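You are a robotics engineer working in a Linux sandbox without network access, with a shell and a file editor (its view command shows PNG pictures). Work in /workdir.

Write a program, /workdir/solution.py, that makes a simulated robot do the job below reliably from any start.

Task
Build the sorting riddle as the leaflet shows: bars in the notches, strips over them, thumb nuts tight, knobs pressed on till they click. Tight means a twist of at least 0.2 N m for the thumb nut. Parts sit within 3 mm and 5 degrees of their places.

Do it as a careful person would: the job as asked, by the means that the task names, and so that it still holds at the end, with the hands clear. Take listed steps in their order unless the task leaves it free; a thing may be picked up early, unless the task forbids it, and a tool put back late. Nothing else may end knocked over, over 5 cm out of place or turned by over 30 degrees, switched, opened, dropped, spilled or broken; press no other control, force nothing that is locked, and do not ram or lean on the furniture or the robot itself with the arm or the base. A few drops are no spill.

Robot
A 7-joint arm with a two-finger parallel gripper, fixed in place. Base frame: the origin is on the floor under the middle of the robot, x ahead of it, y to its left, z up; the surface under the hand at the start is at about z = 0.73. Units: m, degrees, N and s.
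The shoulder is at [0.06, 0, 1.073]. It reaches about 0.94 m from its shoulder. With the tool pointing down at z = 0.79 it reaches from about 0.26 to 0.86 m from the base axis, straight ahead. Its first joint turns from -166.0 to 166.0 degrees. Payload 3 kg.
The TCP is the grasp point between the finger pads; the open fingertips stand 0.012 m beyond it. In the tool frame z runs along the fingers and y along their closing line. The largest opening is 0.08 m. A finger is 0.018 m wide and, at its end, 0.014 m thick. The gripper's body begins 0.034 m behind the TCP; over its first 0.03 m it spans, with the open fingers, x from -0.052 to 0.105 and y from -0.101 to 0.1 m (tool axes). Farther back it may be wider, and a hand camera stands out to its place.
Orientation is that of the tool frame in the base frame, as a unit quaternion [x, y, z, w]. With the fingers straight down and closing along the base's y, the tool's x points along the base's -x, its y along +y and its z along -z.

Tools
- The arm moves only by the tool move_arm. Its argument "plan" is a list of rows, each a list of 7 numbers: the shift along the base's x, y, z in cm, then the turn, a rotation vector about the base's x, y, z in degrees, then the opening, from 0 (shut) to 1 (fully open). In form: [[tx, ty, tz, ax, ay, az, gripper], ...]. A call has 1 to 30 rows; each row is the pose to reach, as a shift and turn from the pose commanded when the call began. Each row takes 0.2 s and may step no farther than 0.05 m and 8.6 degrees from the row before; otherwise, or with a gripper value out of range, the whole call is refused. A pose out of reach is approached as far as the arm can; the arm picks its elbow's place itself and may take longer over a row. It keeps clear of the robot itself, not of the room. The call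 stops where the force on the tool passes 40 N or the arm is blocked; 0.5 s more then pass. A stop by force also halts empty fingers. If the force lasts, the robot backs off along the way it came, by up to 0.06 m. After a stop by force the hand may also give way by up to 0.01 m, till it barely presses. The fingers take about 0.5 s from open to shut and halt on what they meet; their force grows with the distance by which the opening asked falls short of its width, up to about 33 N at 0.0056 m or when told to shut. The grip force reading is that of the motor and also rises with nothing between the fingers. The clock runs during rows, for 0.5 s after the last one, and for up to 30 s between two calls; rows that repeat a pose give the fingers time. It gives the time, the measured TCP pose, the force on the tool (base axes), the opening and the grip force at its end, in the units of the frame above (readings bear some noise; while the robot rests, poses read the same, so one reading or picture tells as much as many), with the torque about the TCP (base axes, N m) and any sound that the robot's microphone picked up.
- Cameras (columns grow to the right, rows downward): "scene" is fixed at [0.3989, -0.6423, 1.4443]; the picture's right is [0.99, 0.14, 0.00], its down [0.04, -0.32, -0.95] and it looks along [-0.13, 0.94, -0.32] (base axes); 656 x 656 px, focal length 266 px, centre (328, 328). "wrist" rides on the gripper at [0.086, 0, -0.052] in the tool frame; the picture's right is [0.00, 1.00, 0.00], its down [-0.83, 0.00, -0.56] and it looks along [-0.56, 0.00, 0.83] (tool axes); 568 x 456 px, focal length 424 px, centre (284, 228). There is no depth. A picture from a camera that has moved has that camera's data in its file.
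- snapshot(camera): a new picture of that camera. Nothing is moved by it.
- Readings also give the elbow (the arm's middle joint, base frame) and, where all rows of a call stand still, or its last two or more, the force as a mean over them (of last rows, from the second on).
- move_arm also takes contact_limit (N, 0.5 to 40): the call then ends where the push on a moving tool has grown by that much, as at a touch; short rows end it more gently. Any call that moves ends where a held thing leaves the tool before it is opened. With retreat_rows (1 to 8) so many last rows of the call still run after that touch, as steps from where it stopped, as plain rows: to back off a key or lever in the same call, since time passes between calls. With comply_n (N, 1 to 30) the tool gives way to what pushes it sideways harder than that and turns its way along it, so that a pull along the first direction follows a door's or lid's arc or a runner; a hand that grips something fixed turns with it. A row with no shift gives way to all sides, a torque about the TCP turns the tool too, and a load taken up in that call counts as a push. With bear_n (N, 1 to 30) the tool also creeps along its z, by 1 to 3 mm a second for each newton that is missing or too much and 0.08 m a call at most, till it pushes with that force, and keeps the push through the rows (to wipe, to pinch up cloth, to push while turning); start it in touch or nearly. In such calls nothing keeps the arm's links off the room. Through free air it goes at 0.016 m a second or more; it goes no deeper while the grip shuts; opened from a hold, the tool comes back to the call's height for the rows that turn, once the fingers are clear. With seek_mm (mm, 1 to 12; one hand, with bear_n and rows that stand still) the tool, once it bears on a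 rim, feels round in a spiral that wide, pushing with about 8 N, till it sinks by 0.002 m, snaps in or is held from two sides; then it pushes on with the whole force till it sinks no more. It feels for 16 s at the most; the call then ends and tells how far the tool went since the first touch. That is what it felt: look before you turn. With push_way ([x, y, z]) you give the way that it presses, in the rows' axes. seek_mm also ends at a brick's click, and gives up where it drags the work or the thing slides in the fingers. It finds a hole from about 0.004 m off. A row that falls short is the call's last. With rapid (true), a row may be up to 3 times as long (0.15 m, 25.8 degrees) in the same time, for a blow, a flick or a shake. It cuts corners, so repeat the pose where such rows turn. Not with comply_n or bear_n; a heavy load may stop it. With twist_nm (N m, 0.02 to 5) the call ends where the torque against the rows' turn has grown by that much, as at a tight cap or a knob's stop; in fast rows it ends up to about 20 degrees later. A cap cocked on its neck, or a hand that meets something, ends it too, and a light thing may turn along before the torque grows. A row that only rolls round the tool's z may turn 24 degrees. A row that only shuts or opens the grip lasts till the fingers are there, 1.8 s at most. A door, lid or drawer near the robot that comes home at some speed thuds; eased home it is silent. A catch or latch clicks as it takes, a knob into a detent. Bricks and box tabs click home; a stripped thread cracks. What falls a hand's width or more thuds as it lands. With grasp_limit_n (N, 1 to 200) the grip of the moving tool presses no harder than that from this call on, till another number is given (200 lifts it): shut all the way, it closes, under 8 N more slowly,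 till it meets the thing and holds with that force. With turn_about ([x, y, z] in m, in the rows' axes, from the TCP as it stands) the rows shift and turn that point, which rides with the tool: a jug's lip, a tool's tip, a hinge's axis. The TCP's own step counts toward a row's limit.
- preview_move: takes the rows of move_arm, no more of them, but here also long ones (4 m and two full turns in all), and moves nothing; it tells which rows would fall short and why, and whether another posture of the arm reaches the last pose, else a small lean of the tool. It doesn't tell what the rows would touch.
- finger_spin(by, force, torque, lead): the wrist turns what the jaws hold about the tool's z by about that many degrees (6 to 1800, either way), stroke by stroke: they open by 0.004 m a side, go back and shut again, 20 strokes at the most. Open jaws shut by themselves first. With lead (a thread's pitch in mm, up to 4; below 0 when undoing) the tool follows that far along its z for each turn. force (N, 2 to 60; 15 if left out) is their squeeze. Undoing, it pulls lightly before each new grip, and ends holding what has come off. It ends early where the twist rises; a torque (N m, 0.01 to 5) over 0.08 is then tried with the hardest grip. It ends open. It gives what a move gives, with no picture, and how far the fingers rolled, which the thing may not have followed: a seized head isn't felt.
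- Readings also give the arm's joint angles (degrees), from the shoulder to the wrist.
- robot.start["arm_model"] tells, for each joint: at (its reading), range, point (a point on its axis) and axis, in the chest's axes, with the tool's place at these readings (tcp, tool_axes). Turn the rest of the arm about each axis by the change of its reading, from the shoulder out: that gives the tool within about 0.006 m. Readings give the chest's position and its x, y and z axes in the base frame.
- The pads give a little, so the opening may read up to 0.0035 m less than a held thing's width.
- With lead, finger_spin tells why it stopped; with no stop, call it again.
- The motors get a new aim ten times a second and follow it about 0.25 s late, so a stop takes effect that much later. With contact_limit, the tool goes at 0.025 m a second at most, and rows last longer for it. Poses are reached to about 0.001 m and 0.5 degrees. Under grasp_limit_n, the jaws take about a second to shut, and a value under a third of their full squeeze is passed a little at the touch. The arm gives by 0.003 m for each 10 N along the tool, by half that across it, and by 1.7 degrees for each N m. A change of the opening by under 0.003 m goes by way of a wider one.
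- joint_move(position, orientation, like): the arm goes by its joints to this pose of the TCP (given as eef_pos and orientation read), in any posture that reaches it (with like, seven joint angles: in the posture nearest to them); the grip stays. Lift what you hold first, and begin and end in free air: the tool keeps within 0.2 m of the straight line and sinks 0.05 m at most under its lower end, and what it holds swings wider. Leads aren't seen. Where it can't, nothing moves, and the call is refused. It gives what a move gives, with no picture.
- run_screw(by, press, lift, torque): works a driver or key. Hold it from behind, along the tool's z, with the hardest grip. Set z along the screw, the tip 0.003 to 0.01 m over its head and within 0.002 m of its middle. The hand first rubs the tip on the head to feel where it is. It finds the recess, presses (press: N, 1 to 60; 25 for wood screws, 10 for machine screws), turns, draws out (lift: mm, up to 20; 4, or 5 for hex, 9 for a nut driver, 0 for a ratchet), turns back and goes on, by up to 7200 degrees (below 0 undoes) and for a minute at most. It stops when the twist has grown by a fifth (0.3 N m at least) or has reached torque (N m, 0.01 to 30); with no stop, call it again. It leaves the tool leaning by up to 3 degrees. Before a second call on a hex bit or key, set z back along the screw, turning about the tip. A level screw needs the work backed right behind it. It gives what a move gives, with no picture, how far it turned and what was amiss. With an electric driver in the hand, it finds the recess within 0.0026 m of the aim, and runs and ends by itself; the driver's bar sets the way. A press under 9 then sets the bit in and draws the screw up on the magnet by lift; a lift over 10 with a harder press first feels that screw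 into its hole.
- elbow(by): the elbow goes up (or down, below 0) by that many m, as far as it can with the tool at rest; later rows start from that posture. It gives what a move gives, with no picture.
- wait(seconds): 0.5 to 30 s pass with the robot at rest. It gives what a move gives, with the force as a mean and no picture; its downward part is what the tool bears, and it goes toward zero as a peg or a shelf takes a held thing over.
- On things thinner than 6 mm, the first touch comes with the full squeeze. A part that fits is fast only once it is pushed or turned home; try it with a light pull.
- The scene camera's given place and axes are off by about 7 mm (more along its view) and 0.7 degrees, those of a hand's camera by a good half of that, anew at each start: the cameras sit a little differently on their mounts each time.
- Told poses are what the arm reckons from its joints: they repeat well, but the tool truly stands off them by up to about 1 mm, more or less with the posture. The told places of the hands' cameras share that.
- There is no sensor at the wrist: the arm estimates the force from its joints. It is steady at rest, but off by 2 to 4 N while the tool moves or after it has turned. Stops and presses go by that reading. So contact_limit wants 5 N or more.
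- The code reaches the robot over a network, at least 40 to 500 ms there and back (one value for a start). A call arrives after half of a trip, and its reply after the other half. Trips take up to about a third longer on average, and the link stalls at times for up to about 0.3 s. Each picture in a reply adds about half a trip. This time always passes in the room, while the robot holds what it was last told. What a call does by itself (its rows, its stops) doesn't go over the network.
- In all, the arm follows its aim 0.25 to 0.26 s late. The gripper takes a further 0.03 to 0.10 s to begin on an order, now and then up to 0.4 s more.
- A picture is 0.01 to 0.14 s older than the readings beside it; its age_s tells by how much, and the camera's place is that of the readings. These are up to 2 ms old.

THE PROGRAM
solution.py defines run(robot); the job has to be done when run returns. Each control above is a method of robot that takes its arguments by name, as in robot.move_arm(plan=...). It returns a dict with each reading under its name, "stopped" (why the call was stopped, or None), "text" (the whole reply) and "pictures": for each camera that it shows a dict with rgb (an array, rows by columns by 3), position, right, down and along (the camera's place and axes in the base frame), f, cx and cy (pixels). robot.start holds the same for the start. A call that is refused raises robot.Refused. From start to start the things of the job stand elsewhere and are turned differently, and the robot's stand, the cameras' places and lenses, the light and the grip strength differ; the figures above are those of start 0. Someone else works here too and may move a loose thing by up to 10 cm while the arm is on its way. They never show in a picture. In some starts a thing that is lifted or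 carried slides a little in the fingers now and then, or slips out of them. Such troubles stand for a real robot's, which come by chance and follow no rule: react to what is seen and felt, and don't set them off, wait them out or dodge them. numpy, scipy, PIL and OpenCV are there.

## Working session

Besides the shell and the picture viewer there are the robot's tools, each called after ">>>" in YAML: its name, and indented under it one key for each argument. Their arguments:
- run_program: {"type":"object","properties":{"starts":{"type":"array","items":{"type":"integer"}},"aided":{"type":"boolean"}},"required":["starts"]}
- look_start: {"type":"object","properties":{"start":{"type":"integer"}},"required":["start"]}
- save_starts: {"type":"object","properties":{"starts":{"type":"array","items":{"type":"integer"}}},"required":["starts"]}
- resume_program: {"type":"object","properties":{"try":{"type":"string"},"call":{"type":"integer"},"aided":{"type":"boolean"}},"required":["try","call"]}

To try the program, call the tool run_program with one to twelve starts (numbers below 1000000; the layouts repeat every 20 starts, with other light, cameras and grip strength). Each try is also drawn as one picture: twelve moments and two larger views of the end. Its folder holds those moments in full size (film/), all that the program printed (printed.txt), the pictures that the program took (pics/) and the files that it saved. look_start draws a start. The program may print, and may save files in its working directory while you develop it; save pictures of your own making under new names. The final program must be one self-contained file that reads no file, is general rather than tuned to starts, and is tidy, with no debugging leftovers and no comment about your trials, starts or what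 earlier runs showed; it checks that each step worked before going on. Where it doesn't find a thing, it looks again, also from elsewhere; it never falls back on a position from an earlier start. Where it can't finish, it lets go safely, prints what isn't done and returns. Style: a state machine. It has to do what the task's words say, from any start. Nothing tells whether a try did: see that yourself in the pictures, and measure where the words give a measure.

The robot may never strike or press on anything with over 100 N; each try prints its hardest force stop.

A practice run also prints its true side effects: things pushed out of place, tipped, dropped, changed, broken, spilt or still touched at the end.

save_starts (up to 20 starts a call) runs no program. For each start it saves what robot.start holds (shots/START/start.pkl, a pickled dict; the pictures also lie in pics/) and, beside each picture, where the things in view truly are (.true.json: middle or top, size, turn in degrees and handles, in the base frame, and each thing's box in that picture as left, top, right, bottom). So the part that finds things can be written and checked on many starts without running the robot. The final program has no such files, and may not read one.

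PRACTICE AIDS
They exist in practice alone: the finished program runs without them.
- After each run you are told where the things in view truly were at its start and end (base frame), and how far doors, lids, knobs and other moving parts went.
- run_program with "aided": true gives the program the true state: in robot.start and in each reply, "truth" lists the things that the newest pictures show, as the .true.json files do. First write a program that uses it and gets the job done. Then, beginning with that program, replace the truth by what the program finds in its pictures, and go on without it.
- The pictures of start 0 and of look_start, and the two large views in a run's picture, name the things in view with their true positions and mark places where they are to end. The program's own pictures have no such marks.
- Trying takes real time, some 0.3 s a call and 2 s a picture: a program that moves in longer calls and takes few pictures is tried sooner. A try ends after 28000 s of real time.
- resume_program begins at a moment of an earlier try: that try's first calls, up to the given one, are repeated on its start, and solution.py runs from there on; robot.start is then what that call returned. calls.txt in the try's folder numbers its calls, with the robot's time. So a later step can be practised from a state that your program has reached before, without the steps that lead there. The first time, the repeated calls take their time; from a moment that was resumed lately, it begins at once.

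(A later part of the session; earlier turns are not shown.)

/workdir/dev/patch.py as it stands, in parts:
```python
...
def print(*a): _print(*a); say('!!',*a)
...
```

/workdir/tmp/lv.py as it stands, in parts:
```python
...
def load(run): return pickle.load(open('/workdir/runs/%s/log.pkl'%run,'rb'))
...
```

```bash
cd /workdir && sed -n 300,570p src/80_job.py
```

```text
        return None

    # ---- states: when something went wrong

    def recover(self):
        if self.seat is None:
            self.bench.parts = []
            return self.survey
        if self.held is not None and self.grips(self.part.kind):
            self.part.pose = self.arm.tcp @ self.held
            if not self.has_come_home():
                self.arm.move(raised(self.arm.aim, 0.02))
                return self.carry if self.troubles[self.seat] % 3 and self.is_fit_for_seat() else self.park
        self.release()
        return self.check_seat if self.part is not None and self.part.seat else self.search

    def search(self):
        """Looks for the part round where it last was, then all over the table, and closely at each hint of it."""
        kind = (self.part or self.seat).kind
        if self.part in self.bench.parts:
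            self.bench.parts.remove(self.part)
        lookouts = [lambda: self.sweep(),
                    lambda: self.look_round(apply(self.bench.frame, [0, 0, FRAME_TOP]), (-80, 10, 100, 180), 0.33),
                    lambda: self.sweep(again=True)]
        if self.part is not None:
            lookouts.insert(0, lambda: self.look_round(np.append(self.part.pose[:2, 3], self.bench.level), (90, 0), 0.33))
        tried = []
        for lookout in lookouts:
            for hint in self.hints(kind, lookout()):
                if all(distance(hint, other) > 0.015 for other in tried):
                    tried.append(hint)
                    found = self.examine(kind, hint)
                    if found is not None:
                        self.part = Part(kind, found)
                        self.bench.parts.append(self.part)
                        return self.feel_top if self.has_come_home() else self.choose
        raise GiveUp(f"no {kind.name} is to be found")

    def has_come_home(self):
        """Books the part into an open seat that it sits in. It may be fast there, so it is never lifted again."""
        part, kind = self.part, self.part.kind
        for seat in self.open_seats():
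            ends = apply(inverse(self.bench.frame @ seat.place) @ part.pose, kind.ends)
            offsets = (ends[np.argsort(ends[:, 0])] if kind.long else ends) - kind.ends
            rise = offsets[:, 2].max()
            if (seat.kind is kind and np.abs(offsets[:, :2]).max() < 4 * MM
                    and rise < (THREAD_LENGTH + 1 * MM if kind is NUT else 3 * MM)):
                self.seat = part.seat = seat
                part.rise = max(rise, 0) if kind is NUT else 0
                return True
        return False

    # ---- moving

    def travel(self, target):
        path = self.planner.route(target, self.part, self.held)
        if path is None:
            self.planner.failed_poses.append(target)
            raise Trouble("there is no clear path")
        stopped = self.arm.follow(path)
        if not stopped and distance(self.arm.tcp, target) > 2 * MM:
            self.arm.rest()
            self.arm.aim = self.arm.tcp
            stopped = self.arm.move(target)
        if self.held is not None:
            self.check_hold()
        if stopped or distance(self.arm.tcp, target) > 4 * MM:
            self.planner.failed_poses.append(target)
            raise Trouble(f"the arm did not get there ({stopped or 'out of reach'})")

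    def fingertip_pose(self, where):
        """Shuts the fingers on the way from here on, and gives the easier of two poses that point them down."""
        self.arm.opening = 0
        return min((where @ turn(z=angle) @ DOWN for angle in (0, 180)),
                   key=lambda tool: self.planner.strain(raised(tool, 0.01), 0, self.part)
                   + abs(self.arm.spin(tool) - self.arm.spin(self.arm.aim)) / 50)

    def over_seat(self, height):
        return raised(self.bench.frame @ self.seat.place @ self.around @ inverse(self.held), height)

    def height_over_seat(self):
        return self.arm.tcp[2, 3] - self.over_seat(0)[2, 3]

    def lower(self, height):
        """Lowers the held part straight towards its seat till it touches. Returns how high it ends."""
        self.arm.move(raised(self.arm.aim, height - self.height_over_seat()), step=0.002, contact_limit=5)
        self.check_hold()
        return self.height_over_seat()

    def thread_on(self, height):
        """Lowers the held part over its stud or peg, to below a height."""
        if self.lower(-2 * MM) > height:
            self.arm.seek()
            self.check_hold()
        if self.height_over_seat() > height:
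            raise Trouble("the hole did not find its pin")

    def grips(self, kind):
        return -3.5 * MM < self.arm.gap - kind.size[1] < 3 * MM

    def is_fit_for_seat(self):
        """Whether the part is held well enough to be fitted, not merely to be moved."""
        kind = self.part.kind
        if kind is not self.seat.kind:
            return False
        if kind.long:
            return self.held[0, 3] + kind.size[0] / 2 > (15 if kind is BAR else 35) * MM
        return tilt(DOWN @ self.held) < 5 and self.held[2, 3] < kind.depth + 3 * MM

    def check_hold(self):
        if not self.grips(self.part.kind):
            raise Trouble("the part is not in the fingers")

    def release_gap(self):
        return (self.part or self.seat).kind.size[1] + 8 * MM

    def release(self):
        """Opens the fingers and lifts them off the part."""
        if self.held is not None:
            self.part.pose = self.arm.tcp @ self.held
            self.arm.move(raised(self.arm.aim, max(self.arm.tcp[2, 3] - self.arm.aim[2, 3], 0)))
        self.arm.grip(max(self.release_gap(), self.arm.gap))
        self.held = None
        self.arm.move(raised(self.arm.aim, 0.035))

    def let_go(self):
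        """Sets down whatever is held, and lifts the hand clear."""
        try:
            if self.held is not None and self.grips(self.part.kind):
                self.park()
        except (Trouble, GiveUp):
            self.arm.move(raised(self.arm.aim, -0.15), step=0.005, contact_limit=6)
        if self.seat is not None:
            self.release()

    # ---- looking

    def sweep(self, again=False):
        """Pictures of all the table in reach; the second time, from other places."""
        azimuths = np.arange(-75, 116, 12.5) if again else np.arange(-55, 96, 12.5)
        if self.arm.polar(self.arm.aim)[0] > azimuths.mean():
            azimuths = azimuths[::-1]
        views = []
        for azimuth, (radius, lean) in zip(azimuths, itertools.cycle(((0.55, 16), (0.5, 28)))):
            self.travel(self.arm.from_polar(azimuth, radius, 1.12 if again else 1.17, lean_y=lean))
            views.append(self.eyes.look())
        return views

    def look_round(self, point, spins, away):
        """Pictures of a point from several sides."""
        if abs(self.arm.spin(self.arm.aim) - spins[0]) > abs(self.arm.spin(self.arm.aim) - spins[-1]):
            spins = spins[::-1]
        views = []
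        for spin in spins:
            tool = self.planner.viewpoint(point, spin, self.eyes.mount, away)
            if tool is not None:
                self.travel(tool)
                views.append(self.eyes.look())
        if not views:
            raise Trouble("there is no place to look from")
        return views

    def find_leaflet(self, views):
        for found in self.eyes.sightings(views, LEAFLET_PATTERN, [self.bench.level], count=6, least=0.2):
            aside, ahead, _ = apply(inverse(found), self.bench.frame[:3, 3])
            if abs(aside) < 0.35 and -0.4 < ahead < -0.1:
                board = found @ LEAFLET_LEAN
                self.bench.leaflet, _ = refine(views, lambda eye: LEAFLET_EDGES, board, (15, 4, 7, 1, 1, 1.5),
                                               (14, 7, 3), [(self.bench.frame, FRAME_SOLID)])
                return
        raise Trouble("the leaflet is not to be seen")

    def lying_spread(self, kind):
        return (4, 2.5, 0.4, 0.2, 0.2, 2) if kind.long else (2, 2, 0.4, 0.2, 0.2, 0)

    def spot(self, kind, views, height, count):
        """The poses of parts of a kind that lie with their middles at a height."""
        covers = self.bench.fixtures()[:2]
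        found = []
        for guess in self.eyes.sightings(views, kind.pattern, [height], covers, count=count + 2, least=0.2):
            fitted, share = measure(views, kind, guess, self.lying_spread(kind), covers)
            if (share > 0.5 and self.eyes.colour_share(views, kind, fitted, covers) > 0.5
                    and all(distance(fitted, other) > 0.9 * kind.size[1] for other in found)):
                found.append(fitted)
        return found[:count]

    def hints(self, kind, views):
        """Rough poses of things in a kind's colour that are none of the known parts."""
        known = [(part.pose, part.kind.solid + np.array([[-2 * MM], [2 * MM]]))
                 for part in self.bench.parts if part.kind is kind]
        heights = self.bench.level + np.arange(6, 70, 7) * MM
        found = self.eyes.sightings(views, kind.pattern, heights, self.bench.fixtures(), known, count=4, least=0.2)
        return [hint for hint in found if self.bench.clearance(hint[None, :3, 3]) > 0]

    def examine(self, kind, hint):
        """The pose of the part that a hint points to, from three close pictures. None if it is no such part."""
        if self.planner.viewpoint(hint[:3, 3], 60, self.eyes.mount, 0.3) is None:
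            return None
        views = self.look_round(hint[:3, 3], (180, 60, -60), 0.3 if kind.long else 0.23)
        covers = self.bench.solids()
        for guess in self.hints(kind, views):
            found, share = identify(views, kind, guess, covers, self.bench.level)
            if share > 0.6 and self.eyes.colour_share(views, kind, found, covers) > 0.5:
                return self.levelled(kind, found, views)
        return None

    def levelled(self, kind, found, views):
        """A pose made exact if it is nearly that of a part lying flat on the table."""
        flat = shift(*found[:2, 3], self.bench.level + kind.size[2] / 2) @ turn(z=heading(found[:, 0]))
        if tilt(found) < (1.5 if kind.long else 12) and distance(found, flat) < 3 * MM:
            return measure(views, kind, flat, self.lying_spread(kind), self.bench.solids())[0]
        return found

    def is_bare_table(self, place):
        y, x = np.mgrid[-50:51:10, -50:51:10] * MM
        x = x * (1 + self.part.kind.size[0] / 0.1)
        points = apply(shift(*place[:2, 3], self.bench.level) @ turn(z=heading(place[:, 0])), np.dstack([x, y, 0 * x]))
        return self.eyes.evidence(self.table_views, "table", points).min() > 0

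    def gauge_hold(self, view):
        """Measures how the part sits in the fingers: as it did, or slid and tipped between the pads."""
        self.check_hold()
        kind = self.part.kind
        roll, yaw = (0, 0.5) if kind.long else (0.3, 0)
        found, share = measure([view], kind, view.tool @ self.held, (1 + kind.long, 0.8, 0.3, roll, 0.3, yaw))
        if share < (0.92 if kind.long else 0.8):
            tips = [shift(z=kind.depth + drop) @ turn(y=pitch) @ shift(z=-kind.depth)
                    for pitch in range(-12, 13, 3) for drop in (0, 4 * MM)]
            slid = max((measure([view], kind, view.tool @ tip @ self.held, (2, 0.8, 1, roll, 1.5, yaw))
                        for tip in tips), key=lambda result: result[1])
            if slid[1] > share + 0.06:
                found, share = slid
        if share > 0.35:
            self.held = inverse(view.tool) @ found
        self.part.pose = view.tool @ self.held

    def gauge_frame(self, views):
        """Measures the frame anew: it has some play in its battens, and the arm's errors vary."""
        self.bench.follow_frame()
        covers = [(part.pose, part.kind.solid) for part in self.bench.parts]
        guess = raised(self.bench.frame, self.bench.level - self.bench.frame[2, 3])
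        guess = scan(views, frame_outline, guess, LEVEL_GRID * 1.3 * MM, covers)
        frame, share = refine(views, frame_outline, guess, (1, 1, 0.2, 0, 0, 0.3), (6, 3, 2), covers)
        if share > 0.4:
            self.bench.frame = frame
        self.bench.follow_frame()

    def is_in_seat(self, part, views):
        found, share = measure(views, part.kind, part.pose, (0.5, 0.6, 0.5, 0, 0.2, 0.2 * part.kind.long),
                               self.bench.solids(but=part))
        return share > 0.55 and np.linalg.norm((found - part.pose)[:2, 3]) < 3 * MM

    def missing(self, parts):
        """Those of some fitted parts that are not seen in their seats, from two sides or from two more."""
        for spins in ((90, 0), (-50, 140)):
            if parts:
                views = self.look_round(apply(self.bench.frame, [0, 0, FRAME_TOP]), spins, 0.27)
                self.gauge_frame(views)
                parts = [part for part in parts if not self.is_in_seat(part, views)]
        return parts


def run(robot):
    Job(robot).run()
```

```bash
cd /workdir && cat src/50_shapes.py src/60_eyes.py
```

```text
# ---------------------------------------------------------------- shapes (given in mm)

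def edges(*segments):
    """Points and directions along straight edges, each given as start, end and count."""
    points = [np.linspace(start, end, count) for start, end, count in segments]
    directions = [np.tile(unit(np.subtract(end, start)), (count, 1)) for start, end, count in segments]
    return np.vstack(points) * MM, np.vstack(directions)


def ring(radius, z, x=0.0):
    """Points and directions of a level circle."""
    count = int(12 + 3 * radius)
    angles = (np.arange(count) + 0.5) * 2 * np.pi / count
    cos, sin, zero = np.cos(angles), np.sin(angles), np.zeros(count)
    return np.c_[x + radius * cos, radius * sin, zero + z] * MM, np.c_[-sin, cos, zero]


def joined(*outlines):
    return tuple(np.vstack(part) for part in zip(*outlines))


def only(outline, keep):
    return outline[0][keep], outline[1][keep]


def joined_outline(*outlines):
    return lambda eye: joined(*[outline(eye) for outline in outlines])


def placed_outline(outline, where):
    """The outline function of a shape that stands at a pose."""
    def moved(eye):
        points, directions = outline(apply(inverse(where), eye))
        return apply(where, points), directions @ where[:3, :3].T
    return moved


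def boxy_outline(all_edges, solid):
    """The outline function of a shape made of boxes."""
    return lambda eye: only(all_edges, ~hidden(all_edges[0], eye, solid, -0.5 * MM))


def turned_outline(profile, creases=()):
    """The outline function of a shape turned about z, from (radius, z) corners, bottom to top.

    The corners named as creases also show where both their faces do, and count as often as named.
    """
    corners = np.array([(0, profile[0][1]), *profile, (0, profile[-1][1])], float)
    normals = unit(np.diff(corners, axis=0)[:, ::-1] * [1, -1])

    def outline(eye):
        eye_radius, eye_z = np.hypot(*eye[:2]) / MM, eye[2] / MM
        pieces = []
        for corner, below, above in zip(corners[1:], normals, normals[1:]):
            points, directions = ring(*corner)
            sight = np.c_[points[:, :2] @ eye[:2] / (corner[0] * MM ** 2), np.full(len(points), eye_z)] - corner
            faces_seen = (sight @ below > 0).astype(int) + (sight @ above > 0)
            pieces += [only((points, directions), faces_seen == faces)
                       for faces in [1] + [2] * creases.count(tuple(corner))]
        for low, high, (outward, upward) in zip(corners, corners[1:], normals):
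            bound = outward * low[0] - upward * (eye_z - low[1])
            if abs(bound) < outward * eye_radius:
                for side in (1, -1):
                    around = turn(z=heading(eye) + side * np.degrees(np.arccos(bound / outward / eye_radius)))
                    ends = apply(around, np.insert([0.97 * low + 0.03 * high, 0.03 * low + 0.97 * high], 1, 0, 1))
                    pieces.append(edges((*ends, int(1.5 * np.sqrt(np.linalg.norm(high - low)) ** 1.2) + 1)))
        points, directions = joined(*pieces)
        ray = points[:, None] / MM + unit(eye - points)[:, None] * np.arange(1.5, 36, 1.5)[:, None]
        radii = np.interp(ray[..., 2], corners[:, 1], corners[:, 0], left=0, right=0)
        return only((points, directions), (np.hypot(ray[..., 0], ray[..., 1]) > radii - 0.3).all(1))

    return outline


def turned_solid(*steps):
    """Boxes that roughly fill upright cylinders, each given as radius, lowest and highest z."""
    return boxes(*[((-x * radius, -y * radius, low), (x * radius, y * radius, high))
                   for radius, low, high in steps for x, y in ((1, 0.4), (0.8, 0.8), (0.4, 1))])


SIGNS = list(itertools.product((1, -1), repeat=2))

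# The frame: its origin is on the table, and its x runs along the bars.
FRAME_TOP = 35 * MM
FRAME_SOLID = boxes(*[box for s in (1, -1) for box in (
    ((-112, s * 75, 0), (112, s * 95, 35)),                                             # rail
    ((s * 88, -95, 0), (s * 112, 95, 25)),                                              # end piece
    ((s * 104, -95, 0), (s * 112, 95, 35)),
    ((s * 88, 65.3, 0), (s * 112, 95, 35)),
    ((s * 88, -65.3, 0), (s * 112, -95, 35)),
    *[((s * 88, y - 4.7, 0), (s * 112, y + 4.7, 32.5)) for y in range(-50, 51, 20)],    # teeth
    *[((s * 88, y - 2.1, 0), (s * 112, y + 2.1, 35)) for y in range(-50, 51, 20)],
    ((-83, s * 95, 0), (83, s * 116, 14)),                                              # battens
    ((s * 112, -70, 0), (s * 133, 70, 14)),
    ((-5, s * 80, 35), (5, s * 90, 49)),                                                # peg, with a margin
    ((s * 95, 80, 35), (s * 105, 90, 55)),                                              # studs, likewise
    ((s * 95, -80, 35), (s * 105, -90, 55)))])
FRAME_RIM = edges(*[edge for s in (1, -1) for edge in (
    ((-86, s * 94.7, 34.7), (86, s * 94.7, 34.7), 56),
    ((90, s * 95, 35), (110, s * 95, 35), 8),
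    ((-90, s * 95, 35), (-110, s * 95, 35), 8),
    ((s * 112, -93, 35), (s * 112, 93, 35), 62),
    ((-86, s * 75.3, 34.7), (86, s * 75.3, 34.7), 56),
    ((-84, s * 75, 0), (84, s * 75, 0), 20),
    ((s * 88, -71, 0), (s * 88, 71, 0), 20))])
FRAME_DETAIL = edges(*[edge for s, t in SIGNS for edge in (
    ((s * 112, t * 95, 3), (s * 112, t * 95, 32), 8),
    *[((s * 104, y + t, 35), (s * 104, y + 3 * t, 35), 2) for y in range(-60, 61, 20)],
    *[((s * 88, y + t, 25), (s * 88, y + 3 * t, 25), 2) for y in range(-60, 61, 20)],
    *[((s * 91, y + t * 7.9, 35), (s * 101, y + t * 7.9, 35), 3) for y in range(-60, 61, 20)],
    *[((s * 91, y + t * 5.3, 32.5), (s * 101, y + t * 5.3, 32.5), 3) for y in range(-60, 61, 20)])])
stud_outline = turned_outline([(2.85, 35), (2.85, 53), (2, 55)], creases=[(2, 55)])
peg_outline = turned_outline([(2.85, 35), (2.85, 47), (1.7, 49)], creases=[(1.7, 49)])
frame_rim = boxy_outline(FRAME_RIM, FRAME_SOLID)
frame_outline = joined_outline(boxy_outline(joined(FRAME_RIM, FRAME_DETAIL), FRAME_SOLID),
                               *[placed_outline(stud_outline, shift(s * 100 * MM, t * 85 * MM)) for s, t in SIGNS],
                               *[placed_outline(peg_outline, shift(y=s * 85 * MM)) for s in (1, -1)])
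FRAME_PATTERN = Pattern("wood", [(-112, 112, 75, 95), (-112, 112, -95, -75), (88, 112, -95, 95), (-112, -88, -95, 95)],
                        (-125, 125, -108, 108), range(0, 180, 3), 3 * MM)

# The leaflet: its origin is the middle of its lower edge; y runs up the board, which leans back.
LEAFLET_LEAN = turn(x=60)
LEAFLET_SOLID = boxes(((-215, -60, -200), (215, 300, 1)))
LEAFLET_EDGES = edges(((-205, 0, 0), (205, 0, 0), 60), *[((x, 5, 0), (x, 290, 0), 40) for x in (-210, 210)])
LEAFLET_PATTERN = Pattern("pale", [(-210, 210, 0, 50)], (-250, 250, -40, 50), range(0, 360, 3), 5 * MM)

# The bars' rest: its origin is on the table, and its x runs along the bars.
REST_SOLID = boxes(((-75, -122, 0), (75, 122, 8)), *[((s * 60, -122, 0), (s * 70, 122, 22)) for s in (1, -1)])
REST_HEIGHT = 18 * MM


class Kind(NamedTuple):
    """A kind of part. Its origin is its middle; a long part lies along x, a round one stands along z."""
    name: str
    size: np.ndarray
    outline: Callable
    solid: np.ndarray
    pattern: Pattern
    depth: float        # how far its middle lies beyond the TCP when it is held
    hover: float        # how high over its seat it is lined up

    @property
    def long(self):
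        return self.size[0] > 2 * self.size[1]

    @property
    def ends(self):
        return np.outer([-0.5, 0.5], [self.size[0], 0, 0] if self.long else [0, 0, self.size[2]])


STRIP_SOLID = boxes(((-95, -12, -5), (95, 12, 5)))
STRIP_EDGES = joined(edges(*[edge for s, t in SIGNS for edge in (
    ((-93, s * 12, t * 5), (93, s * 12, t * 5), 60),
    ((s * 95, -10.5, t * 5), (s * 95, 10.5, t * 5), 10))]))

BAR = Kind("bar", np.array([206, 10, 10]) * MM,
           placed_outline(turned_outline([(4, -103), (5, -102), (5, 102), (4, 103)],
                                         creases=[(5, -102), (5, 102)] + 3 * [(4, -103), (4, 103)]), turn(y=90)),
           boxes(((-103, -5, -3), (103, 5, 3)), ((-103, -3, -5), (103, 3, 5))),
           Pattern("pale", [(-103, 103, -4, 4)], (-115, 115, -14, 14), range(0, 180, 2)), 8 * MM, 22 * MM)
STRIP = Kind("clamp strip", np.array([190, 24, 10]) * MM,
             boxy_outline(STRIP_EDGES, STRIP_SOLID), STRIP_SOLID,
             Pattern("blue", [(-95, 95, -12, 12)], (-107, 107, -22, 22), range(0, 180, 2)), 10 * MM, 26 * MM)
NUT = Kind("thumb nut", np.array([26, 26, 15]) * MM,
           turned_outline([(3, -7.5), (7, -7.5), (7, -2.5), (13.3, -2.5), (13.6, -2), (13.6, 7), (13.2, 7.5), (3, 7.5)],
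                          creases=[(3, -7.5), (3, -7.5), (7, -7.5), (13.3, -2.5), (13.2, 7.5), (3, 7.5)]),
           turned_solid((13, -7.5, 7.5)),
           Pattern("brass", [(-11, 11, -11, 11)], (-21, 21, -21, 21), range(1)), 7.5 * MM, 21 * MM)
KNOB = Kind("knob", np.array([28, 28, 34]) * MM,
            turned_outline([(9.1, -17), (9.1, -1), (13.9, 3), (13.9, 14), (12.9, 16), (10.9, 17)]),
            turned_solid((9.5, -17, 0), (14, 0, 17)),
            Pattern("red", [(-12, 12, -12, 12)], (-24, 24, -24, 24), range(1)), 12 * MM, 25 * MM)


@dataclass(eq=False)
class Seat:
    """A part's place in the riddle, in the frame's axes."""
    kind: Kind
    place: np.ndarray
    name: str


@dataclass(eq=False)
class Part:
    kind: Kind
    pose: np.ndarray
    seat: Optional[Seat] = None
    rise: float = 0.0   # how far a nut that is on its stud has still to be run down
    tight: bool = False


def riddle_seats():
    """All places, in the leaflet's order."""
    places = [(BAR, [shift(0, y * MM, 30 * MM) for y in range(-60, 61, 20)]),
              (STRIP, [shift(s * 100 * MM, 0, 40 * MM) @ turn(z=90) for s in (1, -1)]),
              (NUT, [shift(s * 100 * MM, t * 85 * MM, 52.8 * MM) for s, t in ((1, 1), (-1, -1), (1, -1), (-1, 1))]),
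              (KNOB, [shift(0, s * 85 * MM, 52.3 * MM) for s in (1, -1)])]
    return [Seat(kind, place, f"{kind.name} {number}")
            for kind, poses in places for number, place in enumerate(poses, 1)]


# ---------------------------------------------------------------- seeing

LEVEL_GRID = np.mgrid[-3:3:31j, -3:3:31j, 0:1].reshape(3, -1).T


def measure(views, kind, guess, spread, covers=()):
    """A part's pose from a guess that is off by about spread, and the share of its outline that fits."""
    if kind.long:
        reach = max(2.5 * spread[1] * MM * view.focal / distance(view.pose, guess) for view in views) + 2
        guess, _ = refine(views, kind.outline, guess, spread, (reach, reach / 2 + 1), covers)
        offsets = np.linspace(-4, 4, 161)[:, None] * [spread[0], 0, 0]
    else:
        offsets = LEVEL_GRID * spread[:3]
    guess = scan(views, kind.outline, guess, offsets * MM, covers)
    return refine(views, kind.outline, guess, spread, (3, 2) if kind.long else (5, 3, 2), covers)


def tumbles(kind):
    """Turns from lying flat, spread over all in which a fallen part may come to rest."""
    if kind.long:
        return [turn(y=pitch) @ turn(x=roll) for roll in ((0,) if kind is BAR else (0, 30, -30, 90))
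                for pitch in (0, 4, -4, 8, -8, 12, -12, 17, -17)]
    return [turn(z=azimuth) @ turn(y=lean) for lean in np.linspace(0, 180, 9)
            for azimuth in np.linspace(0, 360, int(13 * np.sin(np.radians(lean))) + 1, endpoint=False)]


def identify(views, kind, guess, covers, level):
    """Like measure, for a part that may lie in any way with its middle near the guess, but not in the table."""
    def merit(result):
        found, share = result
        return share - max(level - 2 * MM - apply(found, skin(kind.solid, 1.0))[:, 2].min(), 0) / (10 * MM)

    if kind.long:
        spread = (6, 3, 3, 10 * (kind is STRIP), 2, 3)
        fits = [measure(views, kind, guess @ tumble, spread, covers) for tumble in tumbles(kind)]
    else:
        spread, head = (3, 3, 3, 10, 10, 0), shift(z=kind.size[2] / 6)
        fits = [refine(views, kind.outline, guess @ tumble @ inverse(head), spread, (9, 5), covers)
                for tumble in tumbles(kind)]
    likely = [found for found, _ in sorted(fits, key=merit)[-8:]]
    if not kind.long:
        likely.append(likely[-1] @ head @ turn(y=180) @ inverse(head))
    return max((refine(views, kind.outline, found, spread, (5, 3, 2), covers) for found in likely), key=merit)


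class Eyes:
    """Takes pictures with the hand camera and finds things in them."""

    def __init__(self, arm):
        self.arm = arm
        self.mount = NOMINAL_MOUNT
        self.table_colour = None

    def look(self):
        self.arm.rest()
        picture = self.arm.robot.snapshot(camera="wrist")["pictures"]["wrist"]
        return View(picture, self.arm.tcp, self.mount, self.arm.gap)

    def learn_table_colour(self, views):
        pixels = np.vstack([view.rgb[::4, ::4].reshape(-1, 3) for view in views]) + 2
        green = (pixels[:, 1] > 1.04 * pixels[:, 0]) & (pixels[:, 1] > 1.02 * pixels[:, 2])
        self.table_colour = np.median(pixels[green] if green.any() else pixels, axis=0)

    def mask(self, view, colour):
        red, green, blue = np.log((cv2.blur(view.rgb, (2, 2)) + 2) / self.table_colour).transpose(2, 0, 1)
        return COLOURS[colour](red - green, blue - green, green).astype(np.float32)

    def colour_share(self, views, kind, where, covers=()):
        """How much of a part at a pose shows in its colour, of all that should show of it."""
        points = apply(where, skin(0.65 * kind.solid if not kind.long else kind.solid * [1, 0.5, 0.5], 4 * MM))
        samples = []
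        for view in views:
            columns, rows = view.project(points[view.shows(points, covers, 3 * MM)]).round().astype(int).T
            samples += list(self.mask(view, kind.pattern.colour)[rows, columns])
        return np.mean(samples) if samples else 0.0

    def evidence(self, views, colour, points, covers=(), known=()):
        """For a grid of points on one level: 1 where the colour shows, -1 where not, 0 where unseen.

        Nothing counts that is behind one of the covers, or in line with one of the known things.
        """
        total = seen_by = 0
        for view in views:
            coarse = np.mgrid[0:view.size[1]:6, 0:view.size[0]:6][::-1].transpose(1, 2, 0) + 2.5
            open_sight = np.all([view.shows(view.on_level(coarse.reshape(-1, 2), height), things, 3 * MM)
                                 for height, things in ((points[0, 0, 2], covers), (TABLE_Z, known))], axis=0)
            open_sight = cv2.resize(open_sight.reshape(coarse.shape[:2]).astype(np.float32), view.size.tolist())
            layers = np.dstack([(2 * self.mask(view, colour) - 1) * open_sight, open_sight])
            layers = cv2.remap(layers, view.project(points).astype(np.float32), None, cv2.INTER_LINEAR)
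            total, seen_by = total + layers[..., 0], seen_by + layers[..., 1]
        return total / np.maximum(seen_by, 1)

    def sightings(self, views, pattern, heights, covers=(), known=(), count=1, least=0.3):
        """Level poses, each at one of some heights, at which the pictures match a pattern, best first."""
        corners = np.vstack([view.on_level(np.array(SIGNS).clip(0) * view.size, min(heights)) for view in views])
        corners = (corners - self.arm.shoulder)[:, :2].clip(-1.1, 1.1) + self.arm.shoulder[:2]
        (x0, y0), (x1, y1) = corners.min(0), corners.max(0)
        y, x = np.mgrid[y0:y1:pattern.cell, x0:x1:pattern.cell]
        scores, yaws, z = np.full(x.shape, -1.0), np.zeros(x.shape), np.zeros(x.shape)
        for height in heights:
            field = self.evidence(views, pattern.colour, np.dstack([x, y, np.full_like(x, height)]), covers, known)
            for yaw in pattern.yaws:
                score = cv2.filter2D(field, -1, pattern.stencil(yaw), borderType=cv2.BORDER_CONSTANT)
                yaws[score > scores], z[score > scores] = yaw, height
                scores = np.maximum(scores, score)
        points, found = np.dstack([x, y, z]), []
        while len(found) < count and scores.max() > least:
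            peak = np.unravel_index(scores.argmax(), scores.shape)
            found.append(shift(*points[peak]) @ turn(z=yaws[peak]))
            local = apply(inverse(found[-1]), points)
            scores[pattern.covers(pattern.surround, local[..., 0], local[..., 1])] = -1
        return found

    def calibrate(self, views, frame):
        """Fits the camera's mount and the frame's pose together. Returns that pose and the fit's share."""
        middle = shift(z=FRAME_TOP)
        marks = [(view, view.project(seen[:3, 3])) for view in views
                 for seen in self.sightings([view], FRAME_PATTERN, [(frame @ middle)[2, 3]], least=0.45)]
        spread = np.array([4, 4, 4, 0.5, 0.5, 0.5, 10, 10, 0.4, 0, 0, 2])

        def place(x, view):
            return inverse(view.tool @ self.mount @ nudge(x[:6])) @ frame @ nudge(x[6:])

        def misses(x):
            return np.concatenate([x, *[(view.pixels((place(x * spread, view) @ middle)[:3, 3]) - pixel) / 3
                                        for view, pixel in marks]])

        x = least_squares(misses, np.zeros(12), loss="soft_l1").x * spread
        for outline, reaches in ((None, ()), (frame_rim, (12, 8, 5)), (frame_outline, (3, 2))):
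            if outline:
                x, share = fit(views, outline, place, spread, reaches)
            self.mount, frame = self.mount @ nudge(x[:6]), frame @ nudge(x[6:])
            for view in views:
                view.mount = self.mount
        return frame, share
```

```bash
cd /workdir && cat src/40_camera.py dev/patch.py dev/inject.py; cat tmp/tr.py; cat tmp/ed.py
```

```text
# ---------------------------------------------------------------- pictures

NOMINAL_MOUNT = shift(0.0864, 0, -0.0512) @ turn(y=-34.24) @ turn(z=90)

# Tests on log ratios to the table's colour: red over green, blue over green, brightness.
COLOURS = {
    "table": lambda red, blue, light: (abs(red) < 0.13) & (abs(blue) < 0.13),
    "wood": lambda red, blue, light: (red > 0.3) & (red < 0.7) & (blue < -0.08) & (blue > -0.6) & (light > -0.3),
    "pale": lambda red, blue, light: (red > 0.1) & (red < 0.4) & (blue > 0) & (blue < 0.35) & (light > 0.1),
    "blue": lambda red, blue, light: (red < 0.1) & (blue > 0.33),
    "brass": lambda red, blue, light: (red > 0.05) & (blue < -0.1 - np.minimum(1.1 * red, 0.55)),
    "red": lambda red, blue, light: (red > 0.7) & (blue > -0.05),
}


class View:
    """A picture of the hand camera, with the tool's pose, the camera's mount and the jaws' gap."""

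    def __init__(self, picture, tool, mount, gap):
        self.rgb = picture["rgb"].astype(np.float32)
        self.size = np.array(self.rgb.shape[1::-1])
        self.focal = picture["f"]
        self.centre = np.array([picture["cx"], picture["cy"]]) - 0.5
        self.tool, self.mount, self.gap = tool, mount, gap

    @property
    def pose(self):
        return self.tool @ self.mount

    def pixels(self, points):
        """Projects points that are given in the camera's axes."""
        return points[..., :2] / np.maximum(points[..., 2:], 1e-3) * self.focal + self.centre

    def project(self, points):
        return self.pixels(apply(inverse(self.pose), points))

    def on_level(self, pixels, height):
        """Where the rays through pixels meet a level plane."""
        flat = (np.asarray(pixels, float) - self.centre) / self.focal
        rays = np.concatenate([flat, np.ones_like(flat[..., :1])], -1) @ self.pose[:3, :3].T
        eye = self.pose[:3, 3]
        return eye + rays * ((height - eye[2]) / np.minimum(rays[..., 2:], -1e-3))

    def shows(self, points, covers, finger_margin):
        """Which points are in the picture, and behind neither a finger nor a cover (pose, boxes)."""
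        pixels = self.project(points)
        seen = (pixels > 2).all(1) & (pixels < self.size - 3).all(1)
        for where, solid, margin in [(self.tool, finger_boxes(self.gap), finger_margin),
                                     *[(*cover, 0.5 * MM) for cover in covers]]:
            local = inverse(where)
            seen[seen] = ~hidden(apply(local, points[seen]), apply(local, self.pose[:3, 3]), solid, margin)
        return seen

    def sample(self, pixels):
        return cv2.remap(self.rgb, pixels.astype(np.float32), None, cv2.INTER_CUBIC, borderMode=cv2.BORDER_REPLICATE)

    def edge_pixels(self, points, directions):
        """The pixels and the normals of edge points that are given in the camera's axes."""
        pixels = self.pixels(points)
        along = self.pixels(points + directions * 0.1 * MM) - pixels
        return pixels, unit(along[..., ::-1] * [1, -1] + 1e-9)

    def trace(self, pixels, normals, reach):
        """The strongest step of colour along each normal: its offset, and whether there is one."""
        offsets = np.arange(-reach - 1, reach + 1.25, 0.5)
        along = normals[:, ::-1] * [1, -1]
        profile = np.mean([self.sample((pixels + along * slide)[:, None] + normals[:, None] * offsets[:, None])
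                           for slide in (-1.5, -0.5, 0.5, 1.5)], axis=0)
        steps = np.linalg.norm(profile[:, 2:] - profile[:, :-2], axis=2)
        offsets = offsets[2:-2]
        left, middle, right = steps[:, :-2], steps[:, 1:-1], steps[:, 2:]
        peaks = np.where((middle >= left) & (middle >= right), middle, 0)
        best = (peaks * (1 - 0.5 * (offsets / reach) ** 2)).argmax(1)
        left, middle, right, peaks = (v[np.arange(len(best)), best] for v in (left, middle, right, peaks))
        between = 0.5 * (left - right) / np.minimum(left - 2 * middle + right, -1e-6)
        return offsets[best] + 0.5 * np.clip(between, -1, 1), peaks > 6


def fit(views, outline, place, spread, reaches, covers=()):
    """Fits a thing's outline to the edges in pictures, searching as many pixels as the reaches say.

    outline(eye) gives edge points and their directions in the thing's axes. place(x, view)
    gives the thing's pose in the camera's axes for the unknowns x, which start at 0 and are
    expected within spread. Returns x and the share of the outline that lies on an edge.
    """
    scaled, share = np.zeros(len(spread)), 0.0
    for reach in reaches:
        matches, expected = [], 0
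        for view in views:
            placed = place(scaled * spread, view)
            points, directions = outline(inverse(placed)[:3, 3])
            seen = view.shows(apply(view.pose @ placed, points), covers, (0.5 + 0.1 * reach) * MM)
            if not seen.any():
                continue
            points = points[seen]
            pixels, normals = view.edge_pixels(apply(placed, points), directions[seen] @ placed[:3, :3].T)
            offsets, found = view.trace(pixels, normals, reach)
            slack = 0.9 + 0.2 * MM * view.focal / apply(placed, points)[:, 2]
            matches.append((view, points[found], (pixels + normals * offsets[:, None])[found],
                            normals[found] / slack[found, None]))
            expected += len(points)
        count = sum(len(match[1]) for match in matches)
        if count < 10:
            return scaled * spread, 0.0
        scale, weight = max(reach / 7, 0.35), min(np.sqrt(25 * len(matches) / count), 1)

        def misses(x):
            return np.concatenate([((view.pixels(apply(place(x * spread, view), points)) - edges) * normals).sum(1)
                                   for view, points, edges, normals in matches])

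        def costs(x):
            miss = misses(x) / scale
            return np.concatenate([weight * np.sign(miss) * np.sqrt(np.log1p(miss ** 2)), x])

        scaled = least_squares(costs, scaled, method="lm", max_nfev=25 * len(spread), ftol=1e-5).x
        share = (np.abs(misses(scaled)) < 1).sum() / expected
    return scaled * spread, share


def nudge(x):
    """The pose for a shift in mm and a rotation vector."""
    return shift(*x[:3] * MM) @ turn(*x[3:])


def refine(views, outline, guess, spread, reaches, covers=()):
    """A thing's pose, fitted from a guess that is off by about spread (mm and degrees, its own axes)."""
    x, share = fit(views, outline, lambda x, view: inverse(view.pose) @ guess @ nudge(x),
                   np.array(spread, float), reaches, covers)
    return guess @ nudge(x), share


def scan(views, outline, guess, offsets, covers=()):
    """A thing's pose after the one of some shifts (its own axes) that lays its outline on the most edges."""
    scores = np.zeros(len(offsets))
    for view in views:
        placed = inverse(view.pose) @ guess
        points, directions = outline(inverse(placed)[:3, 3])
        seen = view.shows(apply(guess, points), covers, 1.5 * MM)
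        if seen.any():
            pixels, normals = view.edge_pixels(apply(placed, points[seen] + offsets[:, None]),
                                               directions[seen] @ placed[:3, :3].T)
            steps = np.linalg.norm(view.sample(pixels + 1.5 * normals) - view.sample(pixels - 1.5 * normals), axis=2)
            scores += np.tanh(steps / 40).sum(1)
    return guess @ shift(*offsets[(scores - np.linalg.norm(offsets, axis=1) / (5 * MM)).argmax()])


class Pattern(NamedTuple):
    """How a thing looks from above: rectangles (x0, x1, y0, y1 in mm) of a colour within a plain surround."""
    colour: str
    patches: list
    surround: tuple
    yaws: range
    cell: float = 2 * MM

    def covers(self, rectangle, x, y):
        x0, x1, y0, y1 = np.multiply(rectangle, MM)
        return (x >= x0) & (x <= x1) & (y >= y0) & (y <= y1)

    @property
    def radius(self):
        return np.hypot(max(np.abs(self.surround[:2])), max(np.abs(self.surround[2:]))) * MM

    def stencil(self, yaw):
        half = int(self.radius / self.cell)
        y, x = np.mgrid[-half:half + 1, -half:half + 1] * self.cell
        x, y, _ = apply(turn(z=-yaw), np.stack([x, y, 0 * x], -1)).transpose(2, 0, 1)
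        on = np.any([self.covers(patch, x, y) for patch in self.patches], axis=0)
        off = self.covers(self.surround, x, y) & ~on
        return (on / on.sum() - off / off.sum()).astype(np.float32) / 2




# ======== dev instrumentation (not in the final file)
import pickle, time, sys, traceback
np.set_printoptions(precision=1,suppress=True,linewidth=170)
LOG=[]; J=[None]; T0=time.time(); OUT=[]
def say(*a):
    j=J[0]; OUT.append('%5.0f '%(j.arm.reply['clock'] if j else 0)+' '.join(str(x) for x in a))
_print=print
def print(*a): _print(*a); say('!!',*a)
_look=Eyes.look
def look(self):
    v=_look(self); j=J[0]; b=j.bench
    LOG.append(dict(state=STATE[0],seat=j.seat and j.seat.name,jpg=cv2.imencode('.png',v.rgb.astype(np.uint8))[1],f=v.focal,tcp=v.tool,gap=v.gap,mount=v.mount,frame=b.frame,leaflet=b.leaflet,rest=b.rest,held=j.held,
        parts=[(p.kind.name,p.pose.copy(),p.seat and p.seat.name,p is j.part) for p in b.parts],table=self.table_colour,clock=self.arm.reply['clock'],joints=self.arm.reply['joint angles']))
    v.index=len(LOG)-1
    return v
Eyes.look=look
_measure=measure
def measure(views,kind,guess,spread,covers=()):
    P,sh=_measure(views,kind,guess,spread,covers); d=inverse(guess)@P; SH.append(sh)
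    if STATE[0] not in("take_stock","search"): say('   fit',kind.name,'v%d'%views[-1].index,'n%d'%len(views),d[:3,3]*1000,rotation_vector(d),'%.2f'%sh)
    return P,sh
_gf=Job.gauge_frame
def gf(self,views):
    F=self.bench.frame; _gf(self,views); d=inverse(F)@self.bench.frame; say('   frame',d[:3,3]*1000,rotation_vector(d)[2].round(2))
Job.gauge_frame=gf
SH=[]; TQ=[]
_read=Arm.read
def read(self,reply):
    _read(self,reply)
    if STATE[0]=='tighten': TQ.append('%.1f:%.2f'%(self.gap*1000,reply['wrist_torque'][2]))
    h=[l for l in reply.get('text','').split('\n') if l.startswith('heard')]
    if J[0] and (reply.get('stopped') or h): say('   stop',(reply.get('stopped') or '').replace('stopped in row','r').replace('the force on the tool changed by as much as was aske','touch|').split('|')[0][:90],h,self.tcp[:3,3]*1000,'F',self.force,'gap',self.gap)
Arm.read=read
_lower=Job.lower
def lower(self,h):
    r=_lower(self,h); say('   lowered to %.1f'%(r*1000),'F',self.arm.force); return r
Job.lower=lower
STATE=['']
STOP_AT=None
def wrap(name):
    f=getattr(Job,name)
    def g(self,*a):
        STATE[0]=name
        if name!='choose': say(name,self.seat.name if self.seat else '','t%.0f'%(time.time()-T0))
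        if name==STOP_AT: return None
        r=f(self,*a)
        if name=='pick' and self.held is not None: say('   held',self.held[:3,3]*1000,rotation_vector(DOWN@self.held),'gap',self.arm.gap,self.arm.reply['grip_force'],'polar',self.arm.polar(self.arm.tcp)[[0,3,4,5]],'stretch %.3f'%self.arm.stretch(self.arm.tcp))
        if name=='tighten': say('   twist',len(TQ),*TQ[-13:]); TQ.clear()
        if name=='calibrate': d=inverse(NOMINAL_MOUNT)@self.eyes.mount; say('   mount',d[:3,3]*1000,rotation_vector(d),'frame',self.bench.frame[:3,3]*1000,heading(self.bench.frame[:,0]))
        if name=='take_stock':
            for p in self.bench.parts: say('   part',p.kind.name,p.pose[:3,3]*1000)
        return r
    setattr(Job,name,g)
for n in 'survey calibrate take_stock choose pick park carry line_up lay_bar lay_strip start_nut tighten press_knob check_seat feel_top inspect nudge_bar recover search'.split(): wrap(n)
def run(robot):
    j=Job(robot); J[0]=j
    try: j.run()
    except Exception: print(traceback.format_exc())
    finally:
        pickle.dump(LOG,open('log.pkl','wb')); open('trace.txt','w').write('\n'.join(OUT)+'\n'); _print('real %.0f s'%(time.time()-T0))
_id=identify
def identify(views,kind,guess,covers,level):
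    P,sh=_id(views,kind,guess,covers,level); say('   identify',kind.name,'v%d'%views[-1].index,'n%d'%len(views),P[:3,3]*1000,'tilt %.0f'%tilt(P),'%.2f'%sh); return P,sh
# ---- fault injection (dev only): the jaws are opened somewhere on the way to the seat
import random
RNG=random.Random(); DONE=set()
_travel=Job.travel
def travel(self,target):
    a=self.arm
    if STATE[0]=='carry' and self.seat not in DONE:
        DONE.add(self.seat)
        if RNG.random()<INJECT.get(self.seat.kind.name,0):
            nasty=RNG.random()<NASTY
            if nasty:
                t=raised(target@turn(y=RNG.choice((-1,1))*RNG.uniform(10,25)),RNG.uniform(.02,.05)); t=shift(RNG.uniform(-.1,.1),RNG.uniform(-.1,.1))@t
                if not a.reaches(t): t=raised(target,.03)
            path=self.planner.route(t if nasty else target,self.part,self.held)
            if path:
                k=RNG.randrange(len(path)//2 if nasty else 2,len(path)); path=(path+[path[-1]]*4)[:k+4]
                say('!! INJECT',self.seat.name,'nasty' if nasty else '',k,len(path))
                a.follow(path,[0]*k+[self.part.kind.size[1]+.016]*4); a.rest(); a.grip(0)
                self.check_hold()
    _travel(self,target)
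Job.travel=travel
_ex=Job.examine
NAMES={'bar':'aluminium bar','knob':'red knob'}
def examine(self,kind,hint):
    f=_ex(self,kind,hint); tr=TRUTH[0] or []
    tr=tr['things'] if isinstance(tr,dict) else tr
    at=(hint if f is None else f)[:3,3]
    c=sorted([t for t in tr if t['name']==NAMES.get(kind.name,kind.name)],key=lambda t:np.linalg.norm(t['centre']-at))[:1]
    say('!!  examine v%d'%(len(LOG)-1),'NONE' if f is None else 'tilt %.0f'%tilt(f),'in frame',apply(inverse(self.bench.frame),at)*1000,[('err',(at-t['centre'])*1000,'tilt',t['tilt']) for t in c])
    return f
Job.examine=examine
TRUTH=[None]
_look2=Eyes.look
def look2(self):
    r=self.arm.robot; s=r.snapshot
    class P:
        def __getattr__(_,n): return getattr(r,n)
        def snapshot(_,**k): x=s(**k); TRUTH[0]=x.get('truth'); return x
    self.arm.robot=P()
    try: v=_look2(self)
    finally: self.arm.robot=r
    LOG[-1]['truth']=TRUTH[0]; return v
Eyes.look=look2
def quick(self):
    self.part.tight=True; self.release(); self.bench.follow_frame(); return self.choose
if QUICK: Job.tighten=quick
import sys,re,glob
# compact summary of traces: only what is unusual
for d in sorted(glob.glob('/workdir/runs/'+sys.argv[1]+'*')):
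    L=open(d+'/trace.txt').read().split('\n'); print('==',d.split('/')[-1]); state=''; low=[]; tw=[]
    for l in L:
        w=l.split()
        if len(w)<2: continue
        if not l[6]==' ' and w[1]!='!!': state=' '.join(w[1:-1]); 
        if w[1] in('park','nudge_bar','search'): print(l[:110])
        elif w[1]=='!!': print(l[:170])
        elif w[1]=='lowered': low.append(state.split()[1][0]+w[3])
        elif w[1]=='stop' and ('passed its limit' in l or 'blocked' in l or 'left' in l or ('heard' in l and 'press_knob' not in state)): print(l[:200],'<',state)
        elif w[1]=='twist':
            tw.append(w[2])
        elif w[1]=='held' : g=l.split('gap')[1].split()[1]
        elif w[1]=='fit' and state.split()[0] in('pick','check_seat','inspect') and float(w[-1])<.7: print(l[:110],'<',state)
    print('   grip',g,'low',*low,'\n   twist',*tw)
def sub(path, old, new, count=1):
    path='/workdir/'+path
    s=open(path).read()
    assert s.count(old)>=1, (path, old)
    assert count!=1 or s.count(old)==1, (path, old, s.count(old))
    open(path,'w').write(s.replace(old,new))
def between(path, start, end, new):
    path='/workdir/'+path
    s=open(path).read()
    assert s.count(start)==1,(start,s.count(start))
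    a=s.index(start); b=s.index(end,a+len(start))
    open(path,'w').write(s[:a]+new+s[b:])
```

```bash
cd /workdir && ls runs | tail -20 && python3 - <<'E'
import pickle,glob,numpy as np
np.set_printoptions(precision=0,suppress=True,linewidth=200)
for d in sorted(glob.glob('runs/029*'))+sorted(glob.glob('runs/030*')):
    try: L=pickle.load(open(d+'/log.pkl','rb'))
    except Exception as e: print(d,e); continue
    if 'joints' not in L[0]: print(d,'no joints'); continue
    j=np.array([l['joints'] for l in L])
    print(d,len(L),'j3:',j[::max(len(L)//28,1),2])
E
head -30 runs/030_start0/calls.txt | cut -c1-200
```

```text
027_start8
028_start13
028_start7
029_start1
029_start14
029_start16
029_start18
029_start20
029_start21
029_start23
029_start24
029_start3
029_start5
030_start0
030_start13
030_start16
030_start18
030_start3
030_start7
031_start0
runs/029_start1 68 j3: [-30. -18.  -5.   8.  20.  32.  44.  -4.  16.   5.  11.   7.   8.  13.   9.  11.  16.  15.  15.   6.  34.  -1.   8.   2.  14.  23.  -0.  -9.  15.  10.  19.  -8.  17.  12.]
runs/029_start14 66 j3: [ 17.   0. -10. -20. -35. -48. -57. -11.  17.   3.   2.   5.   7.   5.  11.  10.   8.  13.  13.  -2.  31.  30.  14.   9.  19.  26.   8.  -8.  29.  19.  36.  31.  28.]
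runs/029_start16 67 j3: [ 16.  -0. -11. -21. -36. -48. -60.  -4.  23.   3.  12.   6.   6.  16.   9.   9.  19.  12.  12.  17.  30.  29.  12.  27.  11.  -2.  25.  15.  18.  -1.  32.  21.  29.  17.]
runs/029_start18 66 j3: [ 30.  19.   8. -11. -22. -32. -47. -15.   6.   2.   3.   5.   6.   6.   8.   7.  10.   9.  11.  -1.  31.  30.   4.  -0.  15.   6.  -9.  14.   7.  26.  12.   5.  23.]
runs/029_start20 82 j3: [ 32.  21.  10.  -2. -20. -31. -42.   5.  30.  16.  16.  19.  19.  17.  22.  23.  20.  25.  25.  19.  41.  39.  17.  34.  12.  17.  24.  19.  12.  23.  28.   4.  20.  13.  -1.  -8.  23.  18.  27.
  27.  22.]
runs/029_start21 69 j3: [-67. -57. -46. -31. -22.  -7.   2. -32.  -8. -12.  -8. -11.  -9.  -3.  -7.  -5.   0.  -3.  -1.  -2.  16. -19.  -6. -28.  -5.   0.   0.  -4.  -7. -32.  -2.  -1.  -5.   1. -13.]
runs/029_start23 75 j3: [  4. -11. -26. -36. -48. -59. -69. -25.   3. -10.   0.  -8.  -7.   4.  -6.  -4.   6.  -2.  -1.   3.  19.  21.  20.   3.  17.   6.  -4.  15.  10.  -6.  25.  21.  32.  30.  26.  21.  10.  17.]
runs/029_start24 65 j3: [ 38.  26.  14.   3.  -9. -21. -38.  18.  44.  19.  23.  22.  22.  27.  25.  24.  28.  27.  26.  16.  42.  41.  26.  19.  31.  11.  33.  24.  14.  38.  31.  31.  21.]
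runs/029_start3 66 j3: [ 10.  -0. -16. -26. -41. -53. -63. -17.  11.  -4.   6.  -2.  -0.   9.  -0.   2.  11.   4.   3.   2.  23.  22.   4.  -3.  15.  10.  -7.  -9.  22.  19.  28.  25.  21.]
runs/029_start5 75 j3: [ 12.  -4. -14. -30. -39. -52. -62.  -8.  18.   1.   2.   3.   5.   6.   5.   7.   6.  10.   8.  17.  11.  28.   8.  29.  35.  20.  15.  27.   9.  13.  15.  22.  23.  17.  38.  41.  33.  22.]
runs/030_start0 145 j3: [ 24.  -9. -41.   4.   9.  16.  18.  20.  38.  30.  21.  19.  22.  25.  20.  80. 135. 129. 113. 132.  98. 104. 129. 100. 112. 101.  98.  95.  99.]
runs/030_start13 217 j3: [-46.   0.  -7.  -1.   3.  10.  25.  14.  -4.   3.  13.   4.  11.  15.  13.  40.  44.  24.  41. 114.  98.  98.  95. 140.  90.  96.  94. 105.  96. 120. 100.]
runs/030_start16 122 j3: [ 16. -11. -36. -60.  22.  13.   7.   9.  19.  12.  30.  15.  24.  20.  18.  19.  19.  14.  26.  24.  40.  37.  40.  41.  50.  26.  37.  38.  47.  60.  55.]
runs/030_start18 108 j3: [ 30.  13.  -9. -26. -46.  -8.   2.   4.   4.   6.   8.  10.  12.  31.  -5.   5.  85.  24. 105. 126. 109. 102. 135.  93. 122. 126. 129. 118. 136.  95. 123. 129. 117. 136.  93. 128.]
runs/030_start3 276 j3: [ 10. -46.  -2.  11.   8.  28.  20.  24.  20.  38.  49.  78.  67. 100.  57. 112. 105.  78. 137. 105. 112.  96. 146.  96.  95.  98.  94.  57.  95.  89.  95.]
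runs/030_start7 121 j3: [-34.  -9.  16.  41.  40.  20.  25.  28.  23.  27.  43.   2.  43.  66.  19.  36.  20.  31.  41.  46.  34.  23.  42.  28.  50.  28.  53.  38.  46.  47.  38.]
1 4.6 s move_arm
2 5.7 s wait
3 5.8 s snapshot
4 7.7 s move_arm
5 8.7 s wait
6 8.8 s snapshot
7 10.7 s move_arm
8 11.8 s wait
9 11.8 s snapshot
10 13.7 s move_arm
11 14.8 s wait
12 14.9 s snapshot
13 16.7 s move_arm
14 17.8 s wait
15 17.9 s snapshot
16 19.7 s move_arm
17 20.8 s wait
18 20.9 s snapshot
19 22.8 s move_arm
20 23.9 s wait
21 23.9 s snapshot
22 25.8 s move_arm
23 26.9 s wait
24 26.9 s snapshot
25 28.8 s move_arm
26 29.9 s wait
27 30.0 s snapshot
28 31.8 s move_arm
29 32.9 s wait
30 33.0 s snapshot
```

```bash
cd /workdir && python3 - <<'E'
import pickle,numpy as np
np.set_printoptions(precision=3,suppress=True,linewidth=200)
s=pickle.load(open('shots/0/start.pkl','rb'))
print({k:v for k,v in s.items() if k not in('pictures','text','truth')})
E
```

```text
{'stopped': None, 'clock': 0.0, 'eef_pos': [0.3486, 0.4378, 1.0411], 'orientation': [0.0, 1.0, 0.0, 0.0], 'ft_force': [0.0, 0.0, 0.0], 'wrist_torque': [0.0, 0.0, 0.0], 'finger_gap': 0.08, 'grip_force': 0.1, 'joint angles': [56.4, -2.1, 0.2, 125.6, 0.0, 56.5, 56.6], 'elbow': [0.099, 0.059, 1.3919], 'chest position': [0.0, -0.0001, 1.0729], 'chest axes': [[1.0, 0.0, 0.0], [0.0, 1.0, 0.0], [0.0, 0.0, 1.0]], 'arm_model': {'at': [56.4, -2.08, 0.19, 125.64, 0.02, 56.48, 56.56], 'range': [[-164.0, 164.0], [-99.0, 99.0], [-164.0, 164.0], [6.0, 174.0], [-164.0, 164.0], [-33.0, 179.0], [-209.0, 119.0]], 'point': [[0.06, 0.0, 0.0], [0.06, 0.0, 0.0], [0.0536, -0.0096, 0.3158], [0.099, 0.0592, 0.3188], [0.3004, 0.3644, 0.1753], [0.3004, 0.3644, 0.1753], [0.3488, 0.4378, 0.0682]], 'axis': [[0.0, 0.0, 1.0], [-0.8329, 0.5534, 0.0], [-0.0201, -0.0303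, 0.9993], [-0.8347, 0.5507, -0.0001], [0.459, 0.6956, -0.5527], [-0.8346, 0.5508, 0.0001], [-0.0004, -0.0005, -1.0]], 'slides': [False, False, False, False, False, False, False], 'tcp': [0.3488, 0.4378, -0.0318], 'tool_axes': [[-1.0, -0.0003, 0.0004], [-0.0003, 1.0, -0.0005], [-0.0004, -0.0005, -1.0]]}}
```

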